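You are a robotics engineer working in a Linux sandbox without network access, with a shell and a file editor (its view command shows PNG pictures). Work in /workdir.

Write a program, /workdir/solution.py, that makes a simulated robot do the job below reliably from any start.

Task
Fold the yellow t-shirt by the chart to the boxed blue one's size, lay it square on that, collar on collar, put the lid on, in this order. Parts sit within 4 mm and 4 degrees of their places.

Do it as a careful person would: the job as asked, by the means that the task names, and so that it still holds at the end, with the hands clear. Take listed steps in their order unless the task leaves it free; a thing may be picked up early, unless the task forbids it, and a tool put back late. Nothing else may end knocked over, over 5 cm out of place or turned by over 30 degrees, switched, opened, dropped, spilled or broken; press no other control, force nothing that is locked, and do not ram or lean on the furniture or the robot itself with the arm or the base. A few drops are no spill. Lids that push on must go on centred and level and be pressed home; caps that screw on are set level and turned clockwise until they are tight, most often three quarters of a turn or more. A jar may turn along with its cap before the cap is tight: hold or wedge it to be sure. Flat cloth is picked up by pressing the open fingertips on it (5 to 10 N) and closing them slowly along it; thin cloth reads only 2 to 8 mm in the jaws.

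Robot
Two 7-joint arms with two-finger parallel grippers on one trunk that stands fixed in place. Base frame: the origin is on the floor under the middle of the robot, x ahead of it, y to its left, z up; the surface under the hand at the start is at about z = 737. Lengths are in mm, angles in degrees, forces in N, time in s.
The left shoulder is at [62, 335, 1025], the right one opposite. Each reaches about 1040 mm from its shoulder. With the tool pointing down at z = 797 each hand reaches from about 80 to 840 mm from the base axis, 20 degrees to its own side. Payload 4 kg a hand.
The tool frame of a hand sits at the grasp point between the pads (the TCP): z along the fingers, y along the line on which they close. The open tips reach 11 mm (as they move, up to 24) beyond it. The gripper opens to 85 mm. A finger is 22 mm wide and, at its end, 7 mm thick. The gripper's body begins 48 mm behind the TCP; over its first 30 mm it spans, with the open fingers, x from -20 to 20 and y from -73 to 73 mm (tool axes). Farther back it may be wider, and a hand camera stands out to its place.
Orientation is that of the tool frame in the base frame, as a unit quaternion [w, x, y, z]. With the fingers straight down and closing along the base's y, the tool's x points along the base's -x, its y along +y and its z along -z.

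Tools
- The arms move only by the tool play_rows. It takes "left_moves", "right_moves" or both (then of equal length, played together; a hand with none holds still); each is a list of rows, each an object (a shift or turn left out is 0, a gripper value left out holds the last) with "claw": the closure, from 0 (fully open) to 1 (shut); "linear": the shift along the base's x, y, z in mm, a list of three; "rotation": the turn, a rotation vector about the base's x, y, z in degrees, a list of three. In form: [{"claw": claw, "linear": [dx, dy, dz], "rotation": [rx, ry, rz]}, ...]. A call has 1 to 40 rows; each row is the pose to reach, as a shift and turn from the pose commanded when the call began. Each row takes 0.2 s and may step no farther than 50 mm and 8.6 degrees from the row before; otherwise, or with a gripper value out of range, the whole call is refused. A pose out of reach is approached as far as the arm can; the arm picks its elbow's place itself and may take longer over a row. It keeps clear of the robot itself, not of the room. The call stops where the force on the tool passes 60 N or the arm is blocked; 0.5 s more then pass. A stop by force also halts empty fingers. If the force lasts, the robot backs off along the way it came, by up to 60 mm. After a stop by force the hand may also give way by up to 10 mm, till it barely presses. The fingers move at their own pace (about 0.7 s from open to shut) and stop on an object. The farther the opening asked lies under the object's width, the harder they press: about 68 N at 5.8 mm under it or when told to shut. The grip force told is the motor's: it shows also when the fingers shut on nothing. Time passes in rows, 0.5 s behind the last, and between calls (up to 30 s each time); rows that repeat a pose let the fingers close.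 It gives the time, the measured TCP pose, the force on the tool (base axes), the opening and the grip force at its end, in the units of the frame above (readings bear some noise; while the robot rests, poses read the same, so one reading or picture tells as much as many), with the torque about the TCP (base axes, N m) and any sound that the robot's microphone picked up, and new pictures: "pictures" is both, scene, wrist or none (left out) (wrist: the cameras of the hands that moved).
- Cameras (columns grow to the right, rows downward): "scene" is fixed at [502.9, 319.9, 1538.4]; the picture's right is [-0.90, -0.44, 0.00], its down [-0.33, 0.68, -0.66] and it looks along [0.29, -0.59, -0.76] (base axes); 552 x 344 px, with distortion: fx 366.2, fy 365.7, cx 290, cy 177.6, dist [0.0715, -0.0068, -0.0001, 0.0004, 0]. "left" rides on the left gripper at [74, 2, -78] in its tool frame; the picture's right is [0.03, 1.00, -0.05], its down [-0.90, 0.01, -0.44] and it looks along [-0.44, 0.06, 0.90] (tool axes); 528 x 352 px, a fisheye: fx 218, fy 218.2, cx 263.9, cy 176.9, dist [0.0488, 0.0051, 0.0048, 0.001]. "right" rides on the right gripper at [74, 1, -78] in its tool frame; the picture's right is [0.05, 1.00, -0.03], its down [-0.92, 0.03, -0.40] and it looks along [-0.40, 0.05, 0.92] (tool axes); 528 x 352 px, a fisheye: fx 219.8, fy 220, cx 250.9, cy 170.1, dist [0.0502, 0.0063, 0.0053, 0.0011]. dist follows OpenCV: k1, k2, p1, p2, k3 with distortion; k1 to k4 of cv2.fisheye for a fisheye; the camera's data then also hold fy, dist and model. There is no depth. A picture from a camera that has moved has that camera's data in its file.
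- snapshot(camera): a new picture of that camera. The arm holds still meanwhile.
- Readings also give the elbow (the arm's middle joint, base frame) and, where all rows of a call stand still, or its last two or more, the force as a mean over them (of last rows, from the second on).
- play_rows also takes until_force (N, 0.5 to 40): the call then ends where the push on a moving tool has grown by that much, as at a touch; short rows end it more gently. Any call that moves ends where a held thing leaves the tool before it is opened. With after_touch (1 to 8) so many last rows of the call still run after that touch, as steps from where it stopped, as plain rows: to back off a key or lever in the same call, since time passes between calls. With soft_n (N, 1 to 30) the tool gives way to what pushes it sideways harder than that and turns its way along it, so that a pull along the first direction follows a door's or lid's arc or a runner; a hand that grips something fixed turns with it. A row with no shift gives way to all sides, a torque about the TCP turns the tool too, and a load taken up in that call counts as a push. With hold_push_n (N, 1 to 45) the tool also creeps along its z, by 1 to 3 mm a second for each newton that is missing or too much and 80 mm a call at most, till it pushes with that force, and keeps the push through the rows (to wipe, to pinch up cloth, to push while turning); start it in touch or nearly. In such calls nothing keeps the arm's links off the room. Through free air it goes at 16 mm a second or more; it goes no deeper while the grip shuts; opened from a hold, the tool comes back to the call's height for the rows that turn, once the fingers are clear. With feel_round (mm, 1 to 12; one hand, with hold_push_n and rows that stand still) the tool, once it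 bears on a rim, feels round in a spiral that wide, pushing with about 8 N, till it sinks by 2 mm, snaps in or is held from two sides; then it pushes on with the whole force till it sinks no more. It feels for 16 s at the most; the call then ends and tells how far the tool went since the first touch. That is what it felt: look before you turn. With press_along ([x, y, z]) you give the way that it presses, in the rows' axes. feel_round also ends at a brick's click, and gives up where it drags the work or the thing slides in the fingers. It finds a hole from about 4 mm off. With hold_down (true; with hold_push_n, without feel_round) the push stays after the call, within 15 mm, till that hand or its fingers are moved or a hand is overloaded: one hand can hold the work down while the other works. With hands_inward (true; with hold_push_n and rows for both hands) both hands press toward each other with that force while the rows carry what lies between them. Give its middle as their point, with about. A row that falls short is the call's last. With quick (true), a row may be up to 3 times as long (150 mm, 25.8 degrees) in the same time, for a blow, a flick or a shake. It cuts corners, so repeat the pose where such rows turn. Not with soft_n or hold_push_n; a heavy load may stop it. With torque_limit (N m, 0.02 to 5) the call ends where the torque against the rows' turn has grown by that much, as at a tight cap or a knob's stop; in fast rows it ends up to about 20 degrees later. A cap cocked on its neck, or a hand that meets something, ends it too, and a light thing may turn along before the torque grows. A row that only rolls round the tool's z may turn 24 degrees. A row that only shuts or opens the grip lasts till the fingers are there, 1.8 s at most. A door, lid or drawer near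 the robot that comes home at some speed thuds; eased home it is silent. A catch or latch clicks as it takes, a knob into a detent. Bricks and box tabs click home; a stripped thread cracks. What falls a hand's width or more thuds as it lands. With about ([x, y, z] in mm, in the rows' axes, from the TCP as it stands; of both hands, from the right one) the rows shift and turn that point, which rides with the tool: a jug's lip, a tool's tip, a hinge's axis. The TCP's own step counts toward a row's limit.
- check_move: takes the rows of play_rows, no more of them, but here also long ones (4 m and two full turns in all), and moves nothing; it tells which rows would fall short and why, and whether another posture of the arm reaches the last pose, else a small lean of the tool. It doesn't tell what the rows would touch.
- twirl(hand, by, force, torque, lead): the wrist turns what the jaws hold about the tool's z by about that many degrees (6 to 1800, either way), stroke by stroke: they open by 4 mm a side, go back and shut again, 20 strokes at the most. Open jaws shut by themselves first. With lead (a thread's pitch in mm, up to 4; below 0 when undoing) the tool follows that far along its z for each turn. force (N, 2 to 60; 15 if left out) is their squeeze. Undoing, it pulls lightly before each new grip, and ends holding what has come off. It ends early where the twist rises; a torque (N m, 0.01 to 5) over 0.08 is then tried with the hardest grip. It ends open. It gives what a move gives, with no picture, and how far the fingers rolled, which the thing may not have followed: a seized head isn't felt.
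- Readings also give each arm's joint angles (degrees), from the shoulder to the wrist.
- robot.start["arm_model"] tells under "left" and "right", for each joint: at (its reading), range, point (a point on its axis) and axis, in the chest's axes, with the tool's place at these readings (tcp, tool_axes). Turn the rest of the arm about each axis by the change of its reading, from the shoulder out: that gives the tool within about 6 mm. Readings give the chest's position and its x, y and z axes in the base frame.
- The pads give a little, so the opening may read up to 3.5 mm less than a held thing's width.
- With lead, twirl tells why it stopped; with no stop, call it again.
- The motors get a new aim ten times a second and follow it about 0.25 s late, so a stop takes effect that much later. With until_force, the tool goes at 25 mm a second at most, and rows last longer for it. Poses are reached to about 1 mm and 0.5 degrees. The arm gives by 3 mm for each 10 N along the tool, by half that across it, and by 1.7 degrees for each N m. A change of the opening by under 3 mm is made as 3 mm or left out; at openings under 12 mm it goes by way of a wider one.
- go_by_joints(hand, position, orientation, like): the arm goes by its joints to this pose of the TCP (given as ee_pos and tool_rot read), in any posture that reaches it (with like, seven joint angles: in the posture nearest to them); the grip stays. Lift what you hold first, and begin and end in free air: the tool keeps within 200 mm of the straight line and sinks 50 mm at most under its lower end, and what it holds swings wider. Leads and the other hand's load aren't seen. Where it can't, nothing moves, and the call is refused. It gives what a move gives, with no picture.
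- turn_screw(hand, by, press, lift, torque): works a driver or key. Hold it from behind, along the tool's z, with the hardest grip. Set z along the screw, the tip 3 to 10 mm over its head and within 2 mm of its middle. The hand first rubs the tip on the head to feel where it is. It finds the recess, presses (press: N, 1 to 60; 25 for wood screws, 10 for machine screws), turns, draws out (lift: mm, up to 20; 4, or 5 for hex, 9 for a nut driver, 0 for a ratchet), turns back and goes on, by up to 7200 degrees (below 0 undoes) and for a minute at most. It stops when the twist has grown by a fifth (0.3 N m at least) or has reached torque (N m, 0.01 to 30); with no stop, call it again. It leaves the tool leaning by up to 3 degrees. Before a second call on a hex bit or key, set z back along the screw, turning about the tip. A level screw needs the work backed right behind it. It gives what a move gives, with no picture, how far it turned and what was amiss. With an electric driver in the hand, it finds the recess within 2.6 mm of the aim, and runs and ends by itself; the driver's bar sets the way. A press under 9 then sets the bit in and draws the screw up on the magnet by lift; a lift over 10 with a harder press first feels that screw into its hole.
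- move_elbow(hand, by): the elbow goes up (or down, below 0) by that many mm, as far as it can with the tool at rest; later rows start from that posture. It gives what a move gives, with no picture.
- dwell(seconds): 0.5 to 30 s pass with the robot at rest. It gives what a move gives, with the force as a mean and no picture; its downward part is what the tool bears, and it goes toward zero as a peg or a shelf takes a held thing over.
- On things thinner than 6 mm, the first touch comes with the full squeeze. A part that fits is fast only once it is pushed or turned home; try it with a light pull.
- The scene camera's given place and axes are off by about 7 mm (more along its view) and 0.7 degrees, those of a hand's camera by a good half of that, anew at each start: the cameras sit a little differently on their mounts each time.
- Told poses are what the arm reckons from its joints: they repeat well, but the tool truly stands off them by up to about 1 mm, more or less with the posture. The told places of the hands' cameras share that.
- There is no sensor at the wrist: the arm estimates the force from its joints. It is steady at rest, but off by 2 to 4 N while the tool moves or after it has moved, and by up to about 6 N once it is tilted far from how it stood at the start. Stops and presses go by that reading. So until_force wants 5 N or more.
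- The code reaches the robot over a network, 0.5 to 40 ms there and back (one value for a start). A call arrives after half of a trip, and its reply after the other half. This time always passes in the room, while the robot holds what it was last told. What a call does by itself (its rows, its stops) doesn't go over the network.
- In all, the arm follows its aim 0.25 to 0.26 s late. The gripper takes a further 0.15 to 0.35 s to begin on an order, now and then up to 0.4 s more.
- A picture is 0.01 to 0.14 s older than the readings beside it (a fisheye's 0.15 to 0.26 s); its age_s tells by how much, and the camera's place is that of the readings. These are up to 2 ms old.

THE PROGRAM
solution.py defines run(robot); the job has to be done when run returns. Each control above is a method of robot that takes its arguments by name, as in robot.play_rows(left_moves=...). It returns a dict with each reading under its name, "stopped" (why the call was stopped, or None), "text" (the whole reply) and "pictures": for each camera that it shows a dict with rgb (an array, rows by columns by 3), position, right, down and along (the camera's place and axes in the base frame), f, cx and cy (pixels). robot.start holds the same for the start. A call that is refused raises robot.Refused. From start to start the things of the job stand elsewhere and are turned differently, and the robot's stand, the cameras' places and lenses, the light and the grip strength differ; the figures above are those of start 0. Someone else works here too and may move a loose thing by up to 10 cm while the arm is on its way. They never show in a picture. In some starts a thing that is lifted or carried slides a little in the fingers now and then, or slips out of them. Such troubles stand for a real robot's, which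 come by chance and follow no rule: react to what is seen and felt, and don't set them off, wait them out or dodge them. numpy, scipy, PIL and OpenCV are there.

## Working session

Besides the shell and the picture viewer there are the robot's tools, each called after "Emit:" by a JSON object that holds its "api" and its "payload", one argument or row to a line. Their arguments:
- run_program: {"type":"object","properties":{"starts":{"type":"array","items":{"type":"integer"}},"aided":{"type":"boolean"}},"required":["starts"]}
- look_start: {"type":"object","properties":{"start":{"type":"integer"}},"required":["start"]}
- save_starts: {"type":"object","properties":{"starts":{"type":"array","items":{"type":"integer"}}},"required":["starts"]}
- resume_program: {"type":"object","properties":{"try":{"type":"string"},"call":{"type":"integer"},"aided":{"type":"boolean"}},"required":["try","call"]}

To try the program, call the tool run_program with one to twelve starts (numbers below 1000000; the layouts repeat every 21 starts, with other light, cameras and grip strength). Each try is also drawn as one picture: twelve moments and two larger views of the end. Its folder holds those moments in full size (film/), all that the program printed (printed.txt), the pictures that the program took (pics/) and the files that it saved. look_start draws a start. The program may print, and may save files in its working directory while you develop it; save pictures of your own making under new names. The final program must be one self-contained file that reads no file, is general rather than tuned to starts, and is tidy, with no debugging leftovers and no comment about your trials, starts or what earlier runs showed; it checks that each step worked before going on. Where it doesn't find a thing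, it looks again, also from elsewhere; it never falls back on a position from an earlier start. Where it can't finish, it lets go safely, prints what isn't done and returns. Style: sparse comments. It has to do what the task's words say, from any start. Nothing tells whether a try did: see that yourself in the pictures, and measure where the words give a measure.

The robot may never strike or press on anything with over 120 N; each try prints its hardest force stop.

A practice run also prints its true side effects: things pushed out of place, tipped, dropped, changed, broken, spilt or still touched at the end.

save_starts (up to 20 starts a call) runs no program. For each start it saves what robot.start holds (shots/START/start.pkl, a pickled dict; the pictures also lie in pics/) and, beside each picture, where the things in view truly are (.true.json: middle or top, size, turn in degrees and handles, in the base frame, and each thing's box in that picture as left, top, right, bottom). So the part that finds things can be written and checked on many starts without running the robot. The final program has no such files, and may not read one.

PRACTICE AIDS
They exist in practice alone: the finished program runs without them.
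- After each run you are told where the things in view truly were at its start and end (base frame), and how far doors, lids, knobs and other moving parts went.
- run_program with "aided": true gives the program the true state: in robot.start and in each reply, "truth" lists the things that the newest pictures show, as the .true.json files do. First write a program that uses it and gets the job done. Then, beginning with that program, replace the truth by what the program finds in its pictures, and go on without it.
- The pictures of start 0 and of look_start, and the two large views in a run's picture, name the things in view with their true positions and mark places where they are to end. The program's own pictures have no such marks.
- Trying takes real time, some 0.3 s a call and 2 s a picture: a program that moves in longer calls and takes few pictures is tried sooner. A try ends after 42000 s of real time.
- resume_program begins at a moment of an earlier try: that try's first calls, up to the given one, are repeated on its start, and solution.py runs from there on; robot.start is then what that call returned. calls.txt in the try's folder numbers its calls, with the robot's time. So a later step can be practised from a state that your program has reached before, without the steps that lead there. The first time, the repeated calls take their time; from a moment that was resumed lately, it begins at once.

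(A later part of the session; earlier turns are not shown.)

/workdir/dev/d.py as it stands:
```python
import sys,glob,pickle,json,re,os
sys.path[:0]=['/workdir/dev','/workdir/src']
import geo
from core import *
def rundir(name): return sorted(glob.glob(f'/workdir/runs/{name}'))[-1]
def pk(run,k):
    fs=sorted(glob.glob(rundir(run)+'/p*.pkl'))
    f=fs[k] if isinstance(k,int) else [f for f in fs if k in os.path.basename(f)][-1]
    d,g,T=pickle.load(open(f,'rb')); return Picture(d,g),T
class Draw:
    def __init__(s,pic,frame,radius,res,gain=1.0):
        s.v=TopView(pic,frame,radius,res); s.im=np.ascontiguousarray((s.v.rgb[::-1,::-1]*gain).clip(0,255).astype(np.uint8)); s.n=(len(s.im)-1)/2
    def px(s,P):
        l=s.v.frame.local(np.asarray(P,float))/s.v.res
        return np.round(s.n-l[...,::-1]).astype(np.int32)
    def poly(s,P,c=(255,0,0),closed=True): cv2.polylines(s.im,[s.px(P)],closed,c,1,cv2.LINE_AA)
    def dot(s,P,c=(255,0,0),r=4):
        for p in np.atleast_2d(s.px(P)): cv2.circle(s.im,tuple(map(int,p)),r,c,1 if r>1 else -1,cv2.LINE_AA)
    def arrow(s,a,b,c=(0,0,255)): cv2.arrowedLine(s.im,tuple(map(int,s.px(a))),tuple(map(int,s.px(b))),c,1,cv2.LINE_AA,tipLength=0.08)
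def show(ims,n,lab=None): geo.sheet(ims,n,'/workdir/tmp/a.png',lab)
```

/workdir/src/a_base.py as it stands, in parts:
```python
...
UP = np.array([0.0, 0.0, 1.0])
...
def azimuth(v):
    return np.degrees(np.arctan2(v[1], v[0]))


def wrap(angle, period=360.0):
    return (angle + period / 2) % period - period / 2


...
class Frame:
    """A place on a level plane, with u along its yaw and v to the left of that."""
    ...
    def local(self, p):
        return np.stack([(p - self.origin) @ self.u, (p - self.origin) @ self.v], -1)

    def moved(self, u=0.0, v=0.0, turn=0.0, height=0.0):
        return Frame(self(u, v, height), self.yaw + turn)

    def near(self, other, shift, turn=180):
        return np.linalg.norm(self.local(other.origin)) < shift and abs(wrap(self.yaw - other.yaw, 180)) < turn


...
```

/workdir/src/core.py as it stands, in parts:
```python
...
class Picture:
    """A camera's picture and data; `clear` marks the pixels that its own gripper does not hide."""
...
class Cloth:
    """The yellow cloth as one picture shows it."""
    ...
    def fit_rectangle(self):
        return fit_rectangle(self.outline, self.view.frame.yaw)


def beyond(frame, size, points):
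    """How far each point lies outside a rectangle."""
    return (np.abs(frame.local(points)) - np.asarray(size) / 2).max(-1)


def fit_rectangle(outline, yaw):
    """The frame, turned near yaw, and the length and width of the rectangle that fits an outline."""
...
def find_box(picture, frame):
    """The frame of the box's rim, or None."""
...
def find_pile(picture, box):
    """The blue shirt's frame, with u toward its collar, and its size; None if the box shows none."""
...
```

Emit:
{"api": "run_program", "payload": {
  "starts": [60,61,62,63,64,65,66,67,68,69,70,71],
  "aided": false
}}

```text
start 60: the program ran to its end; ended at 233 s after 138 calls; force stops 0; side effects: none; picture: runs/035_start60/film.png
truly, at the start (base frame, mm): yellow baby t-shirt middle [727.0, -61.0, 749.0], its own corners (two of the hem, then the upper outer ends) [[676.0, -111.0, 770.0], [571.0, 93.0, 761.0], [851.0, 122.0, 748.0], [755.0, -284.0, 746.0]], the middle of its top edge [874.0, -98.0, 747.0], 92% lying open; white bow lid middle [570.0, -663.0, 796.0], turned -95.0 degrees; folded blue baby t-shirt middle [567.0, -365.0, 762.0]; baby gift box middle [569.0, -365.0, 765.0], turned -106.0 degrees
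truly, at the end (base frame, mm): yellow baby t-shirt middle [558.0, -362.0, 784.0], its own corners (two of the hem, then the upper outer ends) [[658.0, -330.0, 781.0], [630.0, -435.0, 784.0], [579.0, -335.0, 789.0], [555.0, -398.0, 781.0]], the middle of its top edge [642.0, -399.0, 780.0], 30% lying open; white bow lid middle [568.0, -366.0, 800.0], turned -106.0 degrees; folded blue baby t-shirt middle [567.0, -365.0, 761.0]; baby gift box middle [569.0, -365.0, 765.0], turned -106.0 degrees

start 61: the program ran to its end; ended at 250 s after 152 calls; force stops 0; side effects: none; picture: runs/035_start61/film.png
truly, at the start (base frame, mm): yellow baby t-shirt middle [638.0, -296.0, 738.0], its own corners (two of the hem, then the upper outer ends) [[412.0, -305.0, 738.0], [564.0, -83.0, 741.0], [829.0, -173.0, 739.0], [593.0, -519.0, 739.0]], the middle of its top edge [771.0, -387.0, 738.0], 100% lying open; white bow lid middle [210.0, -791.0, 787.0], turned -117.0 degrees
truly, at the end (base frame, mm): yellow baby t-shirt middle [386.0, -584.0, 772.0], its own corners (two of the hem, then the upper outer ends) [[487.0, -593.0, 777.0], [448.0, -675.0, 772.0], [410.0, -549.0, 770.0], [370.0, -625.0, 766.0]], the middle of its top edge [455.0, -632.0, 784.0], 25% lying open; white bow lid middle [398.0, -590.0, 791.0], turned -117.0 degrees; folded blue baby t-shirt middle [396.0, -590.0, 751.0]; baby gift box middle [398.0, -591.0, 756.0], turned -117.0 degrees

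start 62: the program ran to its end; ended at 227 s after 143 calls; force stops 0; side effects: none; picture: runs/035_start62/film.png
truly, at the start (base frame, mm): yellow baby t-shirt middle [643.0, -275.0, 751.0], its own corners (two of the hem, then the upper outer ends) [[425.0, -286.0, 749.0], [572.0, -61.0, 752.0], [671.0, -210.0, 761.0], [612.0, -495.0, 750.0]], the middle of its top edge [784.0, -356.0, 749.0], 92% lying open; white bow lid middle [276.0, -769.0, 799.0], turned -159.0 degrees; folded blue baby t-shirt middle [456.0, -555.0, 764.0]; baby gift box middle [458.0, -555.0, 768.0], turned -121.0 degrees
truly, at the end (base frame, mm): yellow baby t-shirt middle [450.0, -549.0, 788.0], its own corners (two of the hem, then the upper outer ends) [[550.0, -559.0, 782.0], [497.0, -660.0, 775.0], [464.0, -521.0, 792.0], [435.0, -583.0, 792.0]], the middle of its top edge [521.0, -601.0, 790.0], 28% lying open; white bow lid middle [457.0, -555.0, 803.0], turned -121.0 degrees; folded blue baby t-shirt middle [456.0, -555.0, 764.0]; baby gift box middle [458.0, -555.0, 768.0], turned -121.0 degrees

start 63: the program ran to its end; ended at 223 s after 131 calls; force stops 0; side effects: none; picture: runs/035_start63/film.png
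truly, at the start (base frame, mm): yellow baby t-shirt middle [732.0, 55.0, 740.0], its own corners (two of the hem, then the upper outer ends) [[552.0, -65.0, 748.0], [552.0, 187.0, 741.0], [824.0, 262.0, 740.0], [809.0, -155.0, 738.0]], the middle of its top edge [891.0, 51.0, 739.0], 100% lying open; white bow lid middle [622.0, -568.0, 789.0], turned -85.0 degrees; folded blue baby t-shirt middle [659.0, -270.0, 754.0]; baby gift box middle [661.0, -269.0, 757.0], turned -94.0 degrees
truly, at the end (base frame, mm): yellow baby t-shirt middle [652.0, -269.0, 776.0], its own corners (two of the hem, then the upper outer ends) [[750.0, -225.0, 790.0], [736.0, -323.0, 780.0], [667.0, -235.0, 774.0], [651.0, -302.0, 766.0]], the middle of its top edge [739.0, -280.0, 780.0], 27% lying open; white bow lid middle [661.0, -269.0, 793.0], turned -94.0 degrees; baby gift box middle [661.0, -269.0, 757.0], turned -94.0 degrees

start 64: the program ran to its end; ended at 310 s after 194 calls; force stops 0; side effects: none; picture: runs/035_start64/film.png
truly, at the start (base frame, mm): yellow baby t-shirt middle [722.0, -58.0, 745.0], its own corners (two of the hem, then the upper outer ends) [[508.0, -138.0, 744.0], [691.0, -34.0, 767.0], [851.0, 131.0, 745.0], [752.0, -275.0, 744.0]], the middle of its top edge [873.0, -89.0, 743.0], 94% lying open; white bow lid middle [684.0, -649.0, 792.0], turned -117.0 degrees; folded blue baby t-shirt middle [593.0, -373.0, 758.0]; baby gift box middle [595.0, -372.0, 761.0], turned -101.0 degrees
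truly, at the end (base frame, mm): yellow baby t-shirt middle [582.0, -369.0, 777.0], its own corners (two of the hem, then the upper outer ends) [[679.0, -366.0, 778.0], [669.0, -409.0, 777.0], [593.0, -337.0, 774.0], [575.0, -408.0, 770.0]], the middle of its top edge [662.0, -386.0, 792.0], 25% lying open; white bow lid middle [599.0, -371.0, 796.0], turned -100.0 degrees; folded blue baby t-shirt middle [597.0, -371.0, 757.0]; baby gift box middle [599.0, -371.0, 761.0], turned -101.0 degrees

start 65: the program ran to its end; ended at 242 s after 145 calls; force stops 0; side effects: none; picture: runs/035_start65/film.png
truly, at the start (base frame, mm): yellow baby t-shirt middle [742.0, 72.0, 738.0], its own corners (two of the hem, then the upper outer ends) [[558.0, -49.0, 736.0], [572.0, 220.0, 738.0], [856.0, 256.0, 737.0], [829.0, -127.0, 736.0]], the middle of its top edge [877.0, 37.0, 736.0], 96% lying open; white bow lid middle [703.0, -567.0, 787.0], turned -81.0 degrees
truly, at the end (base frame, mm): yellow baby t-shirt middle [743.0, -287.0, 773.0], its own corners (two of the hem, then the upper outer ends) [[828.0, -219.0, 777.0], [843.0, -300.0, 769.0], [745.0, -266.0, 774.0], [761.0, -320.0, 769.0]], the middle of its top edge [815.0, -261.0, 791.0], 27% lying open; white bow lid middle [752.0, -286.0, 791.0], turned -72.0 degrees; folded blue baby t-shirt middle [749.0, -287.0, 750.0]; baby gift box middle [752.0, -285.0, 755.0], turned -72.0 degrees

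start 66: the program ran to its end; ended at 226 s after 135 calls; force stops 0; side effects: none; picture: runs/035_start66/film.png
truly, at the start (base frame, mm): yellow baby t-shirt middle [650.0, -269.0, 737.0], its own corners (two of the hem, then the upper outer ends) [[424.0, -287.0, 737.0], [566.0, -59.0, 740.0], [835.0, -138.0, 738.0], [614.0, -493.0, 738.0]], the middle of its top edge [786.0, -354.0, 737.0], 100% lying open; white bow lid middle [342.0, -791.0, 785.0], turned -108.0 degrees; folded blue baby t-shirt middle [416.0, -563.0, 751.0]; baby gift box middle [418.0, -563.0, 755.0], turned -113.0 degrees
truly, at the end (base frame, mm): yellow baby t-shirt middle [405.0, -557.0, 772.0], its own corners (two of the hem, then the upper outer ends) [[505.0, -548.0, 774.0], [460.0, -655.0, 777.0], [427.0, -514.0, 771.0], [401.0, -590.0, 761.0]], the middle of its top edge [488.0, -596.0, 768.0], 30% lying open; white bow lid middle [418.0, -563.0, 789.0], turned -113.0 degrees; folded blue baby t-shirt middle [416.0, -564.0, 751.0]; baby gift box middle [418.0, -563.0, 755.0], turned -113.0 degrees

start 67: the program ran to its end; ended at 230 s after 132 calls; force stops 0; side effects: none; picture: runs/035_start67/film.png
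truly, at the start (base frame, mm): yellow baby t-shirt middle [687.0, 188.0, 749.0], its own corners (two of the hem, then the upper outer ends) [[554.0, 56.0, 748.0], [493.0, 303.0, 750.0], [754.0, 404.0, 749.0], [790.0, -12.0, 749.0]], the middle of its top edge [846.0, 202.0, 748.0], 100% lying open; white bow lid middle [708.0, -449.0, 798.0], turned -107.0 degrees
truly, at the end (base frame, mm): yellow baby t-shirt middle [737.0, -181.0, 783.0], its own corners (two of the hem, then the upper outer ends) [[826.0, -164.0, 784.0], [823.0, -212.0, 789.0], [748.0, -154.0, 782.0], [736.0, -214.0, 775.0]], the middle of its top edge [825.0, -198.0, 793.0], 27% lying open; white bow lid middle [752.0, -182.0, 802.0], turned -94.0 degrees

start 68: the program ran to its end; ended at 241 s after 143 calls; force stops 0; side effects: none; picture: runs/035_start68/film.png
truly, at the start (base frame, mm): yellow baby t-shirt middle [719.0, 60.0, 735.0], its own corners (two of the hem, then the upper outer ends) [[693.0, 41.0, 746.0], [541.0, 200.0, 739.0], [817.0, 257.0, 733.0], [781.0, -159.0, 733.0]], the middle of its top edge [871.0, 43.0, 733.0], 93% lying open; white bow lid middle [650.0, -555.0, 780.0], turned -108.0 degrees
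truly, at the end (base frame, mm): yellow baby t-shirt middle [668.0, -294.0, 768.0], its own corners (two of the hem, then the upper outer ends) [[765.0, -282.0, 769.0], [735.0, -361.0, 769.0], [694.0, -256.0, 767.0], [663.0, -342.0, 761.0]], the middle of its top edge [756.0, -313.0, 764.0], 27% lying open; white bow lid middle [681.0, -297.0, 784.0], turned -106.0 degrees; folded blue baby t-shirt middle [677.0, -298.0, 746.0]; baby gift box middle [680.0, -297.0, 750.0], turned -106.0 degrees

start 69: the program ran to its end; ended at 262 s after 160 calls; force stops 0; side effects: none; picture: runs/035_start69/film.png
truly, at the start (base frame, mm): yellow baby t-shirt middle [718.0, 85.0, 746.0], its own corners (two of the hem, then the upper outer ends) [[524.0, -30.0, 744.0], [618.0, 137.0, 765.0], [807.0, 291.0, 743.0], [790.0, -125.0, 745.0]], the middle of its top edge [872.0, 80.0, 744.0], 95% lying open; white bow lid middle [670.0, -517.0, 793.0], turned -76.0 degrees
truly, at the end (base frame, mm): yellow baby t-shirt middle [670.0, -261.0, 780.0], its own corners (two of the hem, then the upper outer ends) [[766.0, -231.0, 774.0], [776.0, -311.0, 775.0], [676.0, -236.0, 777.0], [670.0, -306.0, 777.0]], the middle of its top edge [750.0, -268.0, 791.0], 27% lying open; white bow lid middle [684.0, -262.0, 797.0], turned -92.0 degrees; folded blue baby t-shirt middle [681.0, -263.0, 758.0]; baby gift box middle [683.0, -262.0, 762.0], turned -92.0 degrees

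start 70: the program ran to its end; ended at 251 s after 152 calls; force stops 0; side effects: none; picture: runs/035_start70/film.png
truly, at the start (base frame, mm): yellow baby t-shirt middle [641.0, -327.0, 747.0], its own corners (two of the hem, then the upper outer ends) [[558.0, -255.0, 753.0], [571.0, -113.0, 748.0], [832.0, -215.0, 746.0], [577.0, -544.0, 746.0]], the middle of its top edge [765.0, -426.0, 745.0], 96% lying open; white bow lid middle [264.0, -776.0, 797.0], turned -130.0 degrees; folded blue baby t-shirt middle [395.0, -582.0, 760.0]; baby gift box middle [397.0, -583.0, 764.0], turned -127.0 degrees
truly, at the end (base frame, mm): yellow baby t-shirt middle [386.0, -575.0, 780.0], its own corners (two of the hem, then the upper outer ends) [[472.0, -610.0, 781.0], [435.0, -661.0, 783.0], [418.0, -549.0, 778.0], [377.0, -613.0, 773.0]], the middle of its top edge [452.0, -630.0, 787.0], 27% lying open; white bow lid middle [398.0, -583.0, 801.0], turned -127.0 degrees; folded blue baby t-shirt middle [398.0, -584.0, 759.0]; baby gift box middle [397.0, -583.0, 764.0], turned -127.0 degrees

start 71: the program ran to its end; ended at 234 s after 139 calls; force stops 0; side effects: none; picture: runs/035_start71/film.png
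truly, at the start (base frame, mm): yellow baby t-shirt middle [706.0, 47.0, 733.0], its own corners (two of the hem, then the upper outer ends) [[510.0, -66.0, 733.0], [540.0, 201.0, 735.0], [817.0, 245.0, 734.0], [769.0, -171.0, 734.0]], the middle of its top edge [865.0, 29.0, 732.0], 100% lying open; white bow lid middle [624.0, -597.0, 783.0], turned -52.0 degrees; folded blue baby t-shirt middle [663.0, -306.0, 747.0]; baby gift box middle [665.0, -305.0, 751.0], turned -98.0 degrees
truly, at the end (base frame, mm): yellow baby t-shirt middle [641.0, -313.0, 767.0], its own corners (two of the hem, then the upper outer ends) [[732.0, -298.0, 767.0], [704.0, -376.0, 763.0], [665.0, -267.0, 765.0], [645.0, -363.0, 762.0]], the middle of its top edge [735.0, -313.0, 766.0], 28% lying open; white bow lid middle [653.0, -314.0, 787.0], turned -97.0 degrees; baby gift box middle [653.0, -314.0, 751.0], turned -97.0 degrees
```

```bash
cd /workdir && cat dev/pics.py dev/last.py; cat runs/035_start*/printed.txt; ls runs/035_start60 runs/035_start60/pics; head -30 runs/035_start60/calls.txt
```

```text
import sys,glob
sys.path.insert(0,'/workdir/dev')
from geo import *
run=sorted(glob.glob(f'/workdir/runs/{sys.argv[1]}*'))[-1]
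fs=sorted(glob.glob(run+'/pics/*.png'))
if len(sys.argv)>2: 
    import re
    fs=[f for f in fs if re.search(sys.argv[2],os.path.basename(f))]
sheet([np.array(Image.open(f).convert('RGB')) for f in fs],3,'/workdir/tmp/a.png',[os.path.basename(f) for f in fs])
import sys,glob,os
sys.path.insert(0,'/workdir/dev')
from geo import *
runs=sorted(glob.glob(f'/workdir/runs/{sys.argv[1]}'),key=lambda r:int(r.split('start')[-1]))
fs=[sorted(glob.glob(r+'/pics/*right.png'))[-1] for r in runs]
sheet([np.array(Image.open(f).convert('RGB').crop((100,0,400,250)).resize((420,350))) for f in fs],4,'/workdir/tmp/a.png',[os.path.basename(r) for r in runs])
runs/035_start60:
calls.txt
film
film.png
pics
printed.txt
solution.py

runs/035_start60/pics:
000_left.json
000_left.png
000_right.json
000_right.png
000_scene.json
000_scene.png
005_right.json
005_right.png
013_right.json
013_right.png
017_right.json
017_right.png
020_right.json
020_right.png
024_right.json
024_right.png
027_right.json
027_right.png
031_right.json
031_right.png
035_right.json
035_right.png
038_right.json
038_right.png
044_left.json
044_left.png
045_right.json
045_right.png
053_right.json
053_right.png
058_left.json
058_left.png
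059_right.json
059_right.png
070_right.json
070_right.png
073_right.json
073_right.png
078_left.json
078_left.png
079_right.json
079_right.png
090_right.json
090_right.png
093_right.json
093_right.png
098_left.json
098_left.png
099_right.json
099_right.png
109_right.json
109_right.png
112_right.json
112_right.png
121_right.json
121_right.png
131_right.json
131_right.png
138_right.json
138_right.png
141_right.json
141_right.png
144_right.json
144_right.png
147_right.json
147_right.png
153_right.json
153_right.png
158_right.json
158_right.png
166_right.json
166_right.png
1 5.4 s play_rows
2 7.7 s play_rows
3 8.7 s dwell
4 8.7 s snapshot
5 12.4 s play_rows
6 14.3 s play_rows
7 15.8 s play_rows
8 18.2 s play_rows
9 19.2 s dwell
10 19.2 s snapshot
11 22.4 s play_rows
12 23.4 s dwell
13 23.4 s snapshot
14 25.4 s play_rows
15 26.4 s dwell
16 26.4 s snapshot
17 28.7 s play_rows
18 29.7 s dwell
19 29.7 s snapshot
20 32.4 s play_rows
21 33.4 s dwell
22 33.4 s snapshot
23 36.2 s play_rows
24 37.2 s dwell
25 37.2 s snapshot
26 40.2 s play_rows
27 41.2 s dwell
28 41.2 s snapshot
29 44.2 s play_rows
30 45.2 s dwell
```

```bash
cd /workdir && cat runs/035_start60/pics/141_right.json; cat > dev/judge.py <<'EOF'
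import sys; sys.path.insert(0,'/workdir/dev')
from d import *
from PIL import Image
np.set_printoptions(precision=1,suppress=True)
M=np.array([[0.05,1,-0.03],[-0.92,0.03,-0.40],[-0.40,0.05,0.92]])
def load(f):
    d=json.load(open(f[:-3]+'json')); d['rgb']=np.array(Image.open(f).convert('RGB'))
    A=np.array([d['right'],d['down'],d['along']]); R=Rot.align_vectors(A,M)[0]
    p=np.array(d['position'])-R.apply([74,1,-78]); return Picture(d,(p,R,85)),R
ims=[];labs=[]
for r in sorted(glob.glob(f'/workdir/runs/{sys.argv[1]}'),key=lambda r:int(r.split('start')[-1])):
    fs=sorted(glob.glob(r+'/pics/*right.png')); tz=None
    def boxin(f):
        pic,R=load(f); yaw=azimuth(R.apply([0,1,0]))+90
        return pic,find_box(pic,Frame(pic.position-H*UP,yaw))
    # look heights: radius 135 over the rim and 190 over the table tell the table's height
    zs=[json.load(open(f[:-3]+'json'))['position'][2] for f in fs[:10]]
    z135=min(zs[3:]); k=(zs[2]-z135+41)/(190-135); H=135*k
    pile=None
    for f,z in list(zip(fs,zs))[::-1]+[(f,None) for f in fs[10:14]]:
        if z is not None and abs(z-z135)>3: continue
        pic,b=boxin(f)
        if b and b.near(Frame(pic.position),25):
            got=find_pile(pic,b)
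            if got: pile,ps=got; b0=b; pic0=pic; break
    for f in fs[::-1]:
        pic,b=boxin(f)
        if not b or abs(pic.position[2]-z135)>4: continue
        b=Frame(b.origin,b0.yaw+wrap(b.yaw-b0.yaw,180))
        P=b.moved(*b0.local(pile.origin),pile.yaw-b0.yaw,5)
        c=Cloth(pic,P,250)
        if c.area>10000: break
    pk_,s=c.fit_rectangle(); l=P.local(c.outline)
    print(os.path.basename(r),os.path.basename(f),'off',P.local(pk_.origin),round(pk_.yaw-P.yaw,1),'size',s,'blue',ps,'past blue',round(beyond(P,ps,c.outline).max(),1),'past own',round(beyond(pk_,s,c.outline).max(),1),open(r+'/printed.txt').read().strip())
    D=Draw(pic,P,120,0.65); D.poly(P(*(np.array([(1,1),(1,-1),(-1,-1),(-1,1)])*ps/2).T),(0,0,255)); ims.append(D.im); labs.append(os.path.basename(r))
show(ims,4,labs)
EOF
python3 dev/judge.py '035_*'
```

```text
{"position": [567.4, -364.7, 1055.1], "right": [-0.2011, -0.9746, -0.0987], "down": [-0.9425, 0.1651, 0.2905], "along": [-0.2669, 0.1514, -0.9517], "f": 226.1, "cx": 269.3, "cy": 182.2, "fy": 226.3, "dist": [0.0791, 0.0128, 0.0074, 0.0022], "model": "fisheye", "age_s": 0.207}035_start60 141_right.png off [ 0.2 -0.8] -0.8 size [172.6 168.8] blue [161.5 153.6] past blue 17.2 past own 11.1 Traceback (most recent call last):
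  File "/workdir/dev/judge.py", line 30, in <module>
    P=b.moved(*b0.local(pile.origin),pile.yaw-b0.yaw,5)
                        ^^^^^^^^^^^
AttributeError: 'NoneType' object has no attribute 'origin'
```

View /workdir/tmp/a.png

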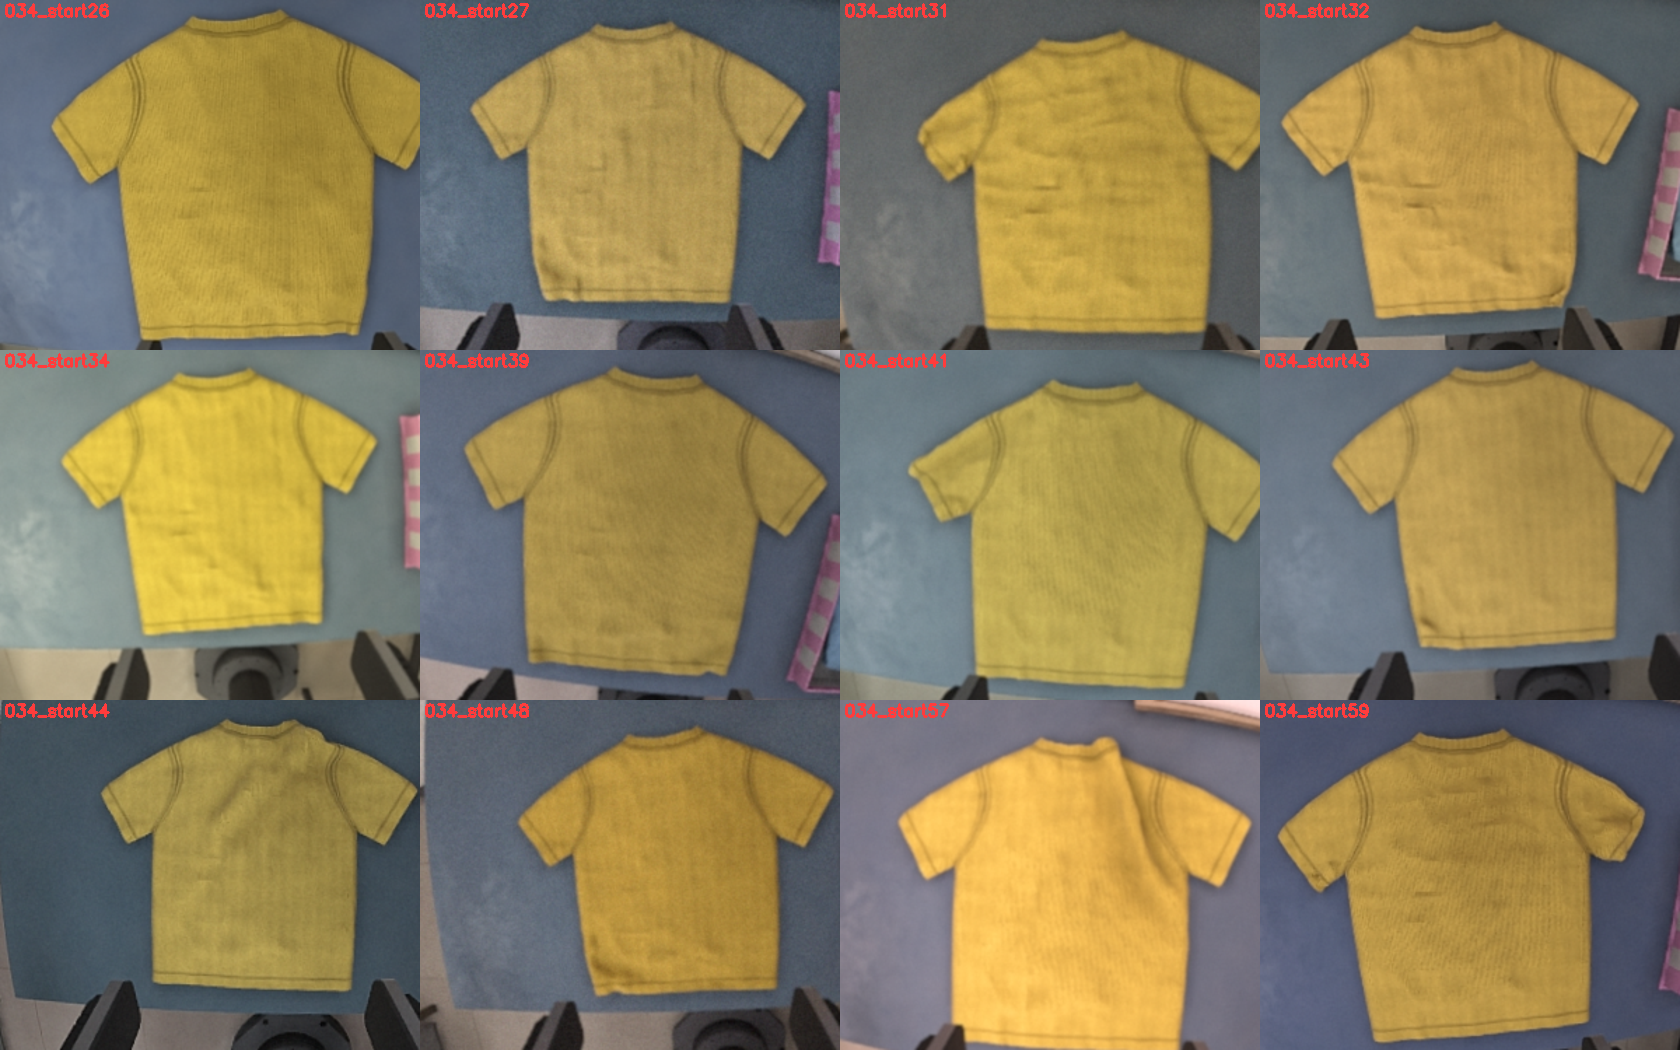

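```bash
cd /workdir && python3 - <<'EOF'
s=open('dev/judge.py').read()
a=s.index("    # look heights"); b=s.index("    for f in fs[::-1]:")
s=s[:a]+'''    d=json.load(open(fs[0][:-3]+'json'))
    top=-np.arctan2(abs(d['down'][2]),-d['along'][2])+0.96*d['cy']/d['fy']; H=135/np.tan((top-np.arctan2(11-74,11+78))/2)
    pile=None; cands=[]
    for f in fs[3:14]:
        pic,b=boxin(f)
        got=b and b.near(Frame(pic.position),60) and find_pile(pic,b)
        if got: cands.append((got,b,pic))
    (pile,ps),b0,pic0=cands[-1]; z135=pic0.position[2]
'''+s[b:]
open('dev/judge.py','w').write(s)
EOF
python3 dev/judge.py '035_*'
```

```text
035_start60 141_right.png off [-0.9 11.2] -1.2 size [180.6 184.3] blue [164.3 148.6] past blue 31.7 past own 12.3 
035_start61 161_right.png off [-2.5 11.1] -0.2 size [151.2 174. ] blue [162.3 150.8] past blue 26.6 past own 14.6 
035_start62 146_right.png off [0.9 0.2] 1.3 size [173.7 164.5] blue [165.7 158.3] past blue 13.2 past own 9.1 
035_start63 135_right.png off [  1.6 -32.5] -2.2 size [171.7 180.1] blue [162.3 160.3] past blue 49.8 past own 10.4 
035_start64 206_right.png off [-3.5 -0.3] 0.1 size [167.  150.3] blue [163.9 156.6] past blue 6.0 past own 4.1 
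035_start65 148_right.png off [ -0.6 -12.7] 0.2 size [172.7 173.8] blue [167.1 145.1] past blue 31.4 past own 20.0 
035_start66 139_right.png off [-2.8 -0.6] -1.0 size [171.7 162.7] blue [161.5 154. ] past blue 15.2 past own 13.7 
035_start67 138_right.png off [-1.1 -1.1] -0.3 size [167.9 148.2] blue [158.4 149.9] past blue 10.8 past own 7.0 
035_start68 148_right.png off [-1. -0.] 0.5 size [173.1 149.7] blue [162.6 153.9] past blue 16.7 past own 12.1 
035_start69 169_right.png off [-3.6 -1.3] -0.7 size [167.6 161.2] blue [162.8 154.5] past blue 16.6 past own 18.3 
035_start70 158_right.png off [-3.2 -0.2] -0.0 size [163.8 155.6] blue [158.7 150.6] past blue 6.7 past own 7.3 
035_start71 143_right.png off [1.2 3.4] -0.0 size [175.7 152.7] blue [161.5 153.2] past blue 17.2 past own 8.9 
```

View /workdir/tmp/a.png

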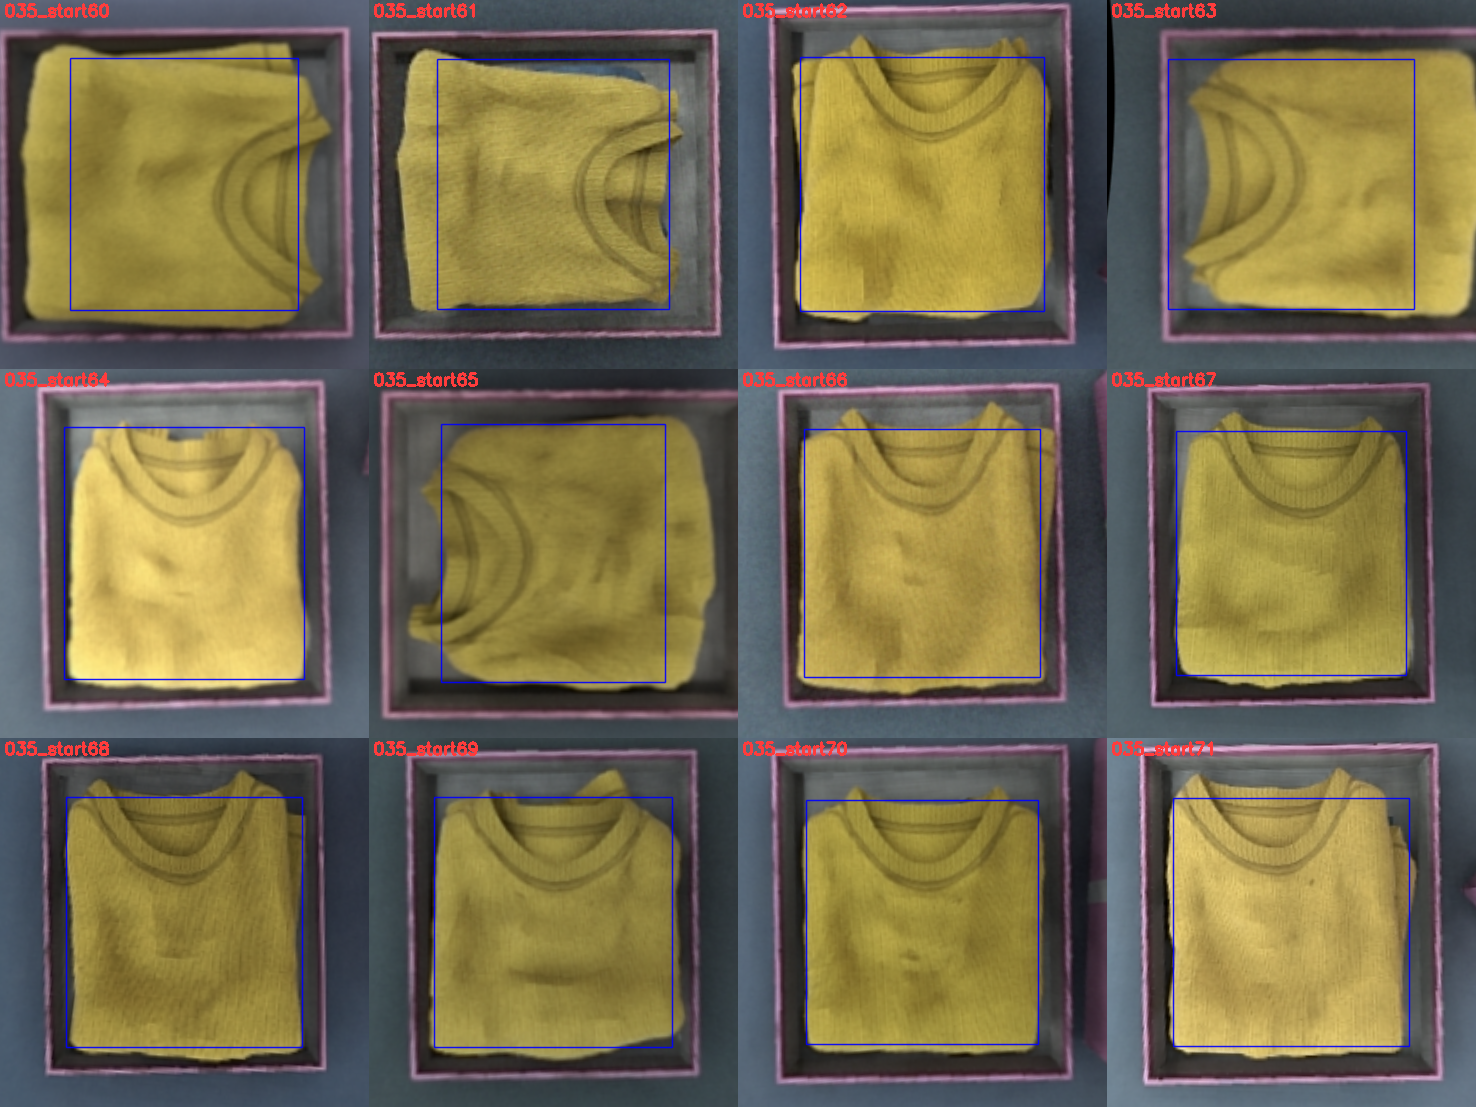

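```bash
cd /workdir && python3 - <<'EOF'
s=open('dev/judge.py').read()
s=s.replace("    (pile,ps),b0,pic0=cands[-1]","    zmin=min(c[2].position[2] for c in cands); cands=[c for c in cands if c[2].position[2]<zmin+3]\n    (pile,ps),b0,pic0=cands[-1]")
open('dev/judge.py','w').write(s)
EOF
python3 dev/judge.py '035_*'
```

```text
035_start60 141_right.png off [-0.9 11.2] -1.2 size [180.6 184.3] blue [164.3 148.6] past blue 31.7 past own 12.3 
035_start61 161_right.png off [-2.5 11.1] -0.2 size [151.2 174. ] blue [162.3 150.8] past blue 26.6 past own 14.6 
035_start62 146_right.png off [0.9 0.2] 1.3 size [173.7 164.5] blue [165.7 158.3] past blue 13.2 past own 9.1 
035_start63 135_right.png off [  1.6 -32.5] -2.2 size [171.7 180.1] blue [162.3 160.3] past blue 49.8 past own 10.4 
035_start64 206_right.png off [-3.5 -0.3] 0.1 size [167.  150.3] blue [163.9 156.6] past blue 6.0 past own 4.1 
035_start65 148_right.png off [ -0.6 -12.7] 0.2 size [172.7 173.8] blue [167.1 145.1] past blue 31.4 past own 20.0 
035_start66 139_right.png off [-2.8 -0.6] -1.0 size [171.7 162.7] blue [161.5 154. ] past blue 15.2 past own 13.7 
035_start67 138_right.png off [-1.1 -1.1] -0.3 size [167.9 148.2] blue [158.4 149.9] past blue 10.8 past own 7.0 
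035_start68 148_right.png off [-1. -0.] 0.5 size [173.1 149.7] blue [162.6 153.9] past blue 16.7 past own 12.1 
035_start69 169_right.png off [-3.6 -1.3] -0.7 size [167.6 161.2] blue [162.8 154.5] past blue 16.6 past own 18.3 
035_start70 158_right.png off [-3.2 -0.2] -0.0 size [163.8 155.6] blue [158.7 150.6] past blue 6.7 past own 7.3 
035_start71 143_right.png off [1.2 3.4] -0.0 size [175.7 152.7] blue [161.5 153.2] past blue 17.2 past own 8.9 
```

View /workdir/tmp/a.png

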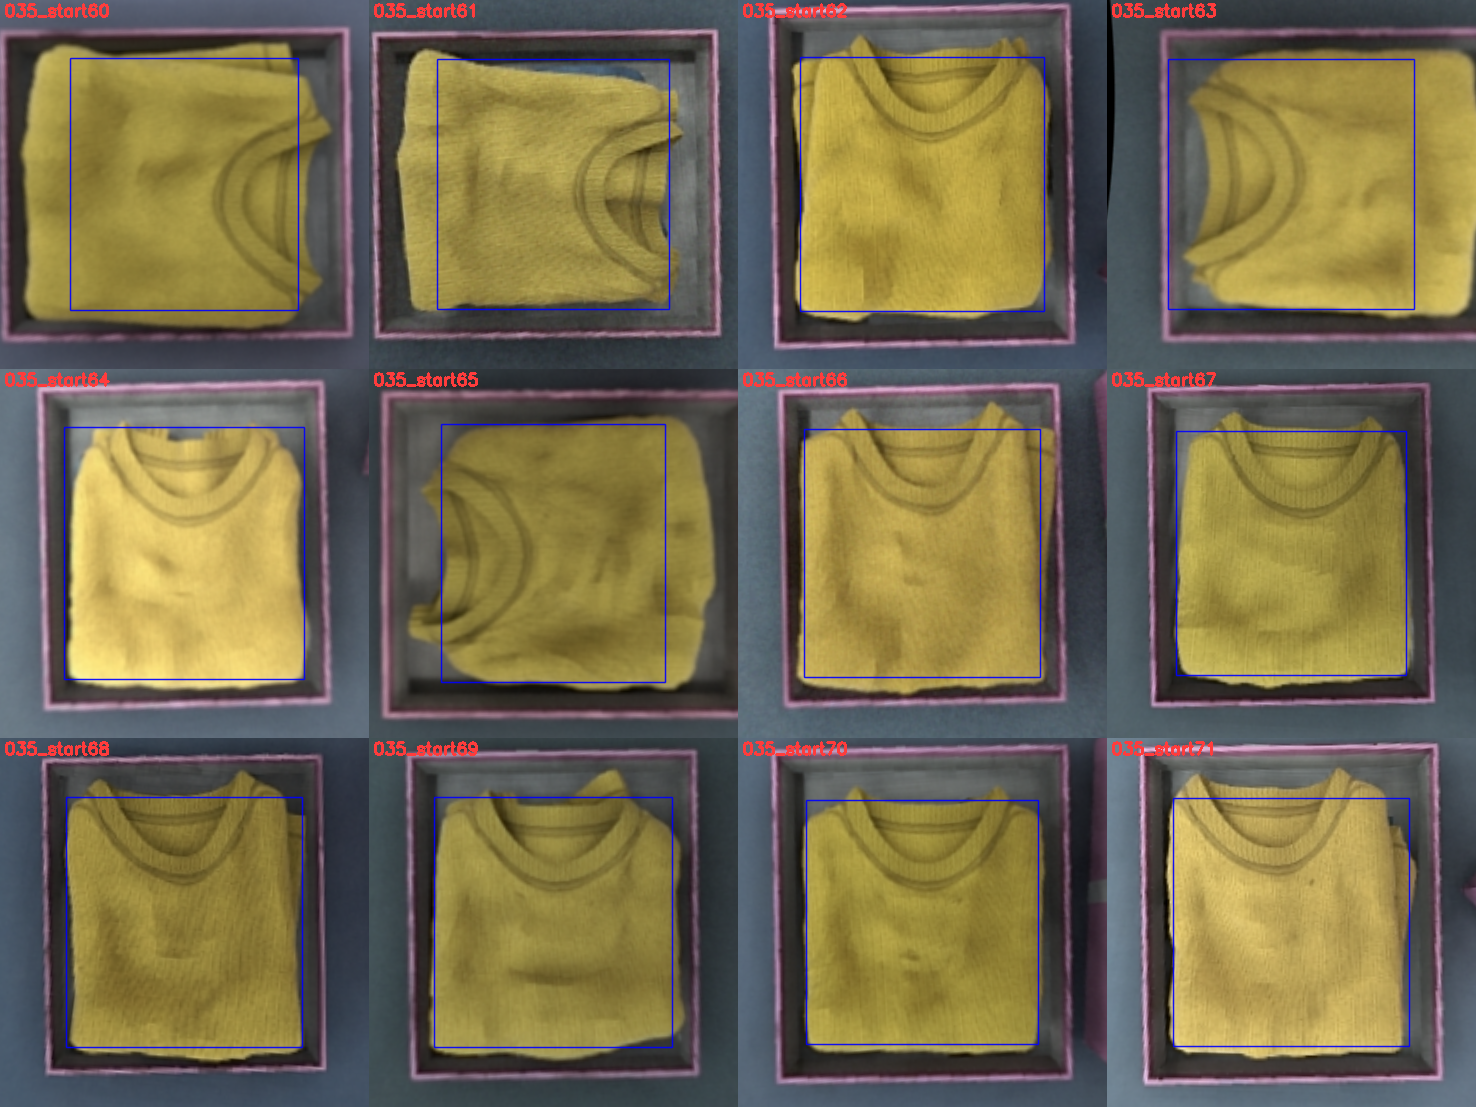

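```bash
cd /workdir && python3 - <<'EOF'
s=open('dev/judge.py').read()
s=s.replace("cands.append((got,b,pic))","cands.append((got,b,pic)); pic.f=f")
s=s.replace("    zmin=min(c[2].position[2] for c in cands); cands=[c for c in cands if c[2].position[2]<zmin+3]\n","    if len(sys.argv)>2: print([(c[2].f[-13:-10],round(c[2].position[2]),round(c[1].yaw)) for c in cands])\n    cands=[c for c in cands if abs(c[2].position[2]-H-783)<18]; zmin=min(c[2].position[2] for c in cands); cands=[c for c in cands if c[2].position[2]<zmin+3]\n")
open('dev/judge.py','w').write(s)
EOF
python3 dev/judge.py '035_*' v
```

```text
[('017', 1154, 74), ('020', 1054, 74), ('024', 1064, -16), ('027', 1064, -16), ('031', 1064, -16), ('035', 1054, 74)]
035_start60 141_right.png off [-0.9 11.2] -1.2 size [180.6 184.3] blue [164.3 148.6] past blue 31.7 past own 12.3 
[('020', 1146, -118), ('023', 1060, 63), ('027', 1070, 332), ('030', 1070, -28), ('034', 1070, -28), ('037', 1059, 62)]
035_start61 030_right.png off [ 37.3 203.5] 0.1 size [282.5  86.2] blue [164.6 156.2] past blue 167.9 past own 24.5 
[('023', 1052, -31), ('027', 1062, 329), ('030', 1061, -31), ('034', 1062, -31), ('037', 1053, -31)]
035_start62 146_right.png off [0.9 0.2] 1.3 size [173.7 164.5] blue [165.7 158.3] past blue 13.2 past own 9.1 
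[('016', 1147, -94), ('020', 1044, -94), ('023', 1054, -4), ('027', 1055, -4), ('030', 1055, -4), ('034', 1045, -94)]
035_start63 027_right.png off [ 28.6 208.1] -0.2 size [276.1  77.7] blue [165.1 156.5] past blue 167.7 past own 63.0 
[('020', 1030, -11), ('024', 1038, -11), ('027', 1039, -11), ('031', 1038, -11), ('034', 1029, -11)]
035_start64 206_right.png off [-3.5 -0.3] 0.1 size [167.  150.3] blue [163.9 156.6] past blue 6.0 past own 4.1 
[('016', 1145, -72), ('020', 1040, -72), ('024', 1050, -162), ('027', 1051, -72), ('031', 1050, 108), ('034', 1040, -72)]Traceback (most recent call last):
  File "/workdir/dev/judge.py", line 24, in <module>
    cands=[c for c in cands if abs(c[2].position[2]-H-783)<18]; zmin=min(c[2].position[2] for c in cands); cands=[c for c in cands if c[2].position[2]<zmin+3]
                                                                     ~~~^^^^^^^^^^^^^^^^^^^^^^^^^^^^^^^^^
ValueError: min() iterable argument is empty
```

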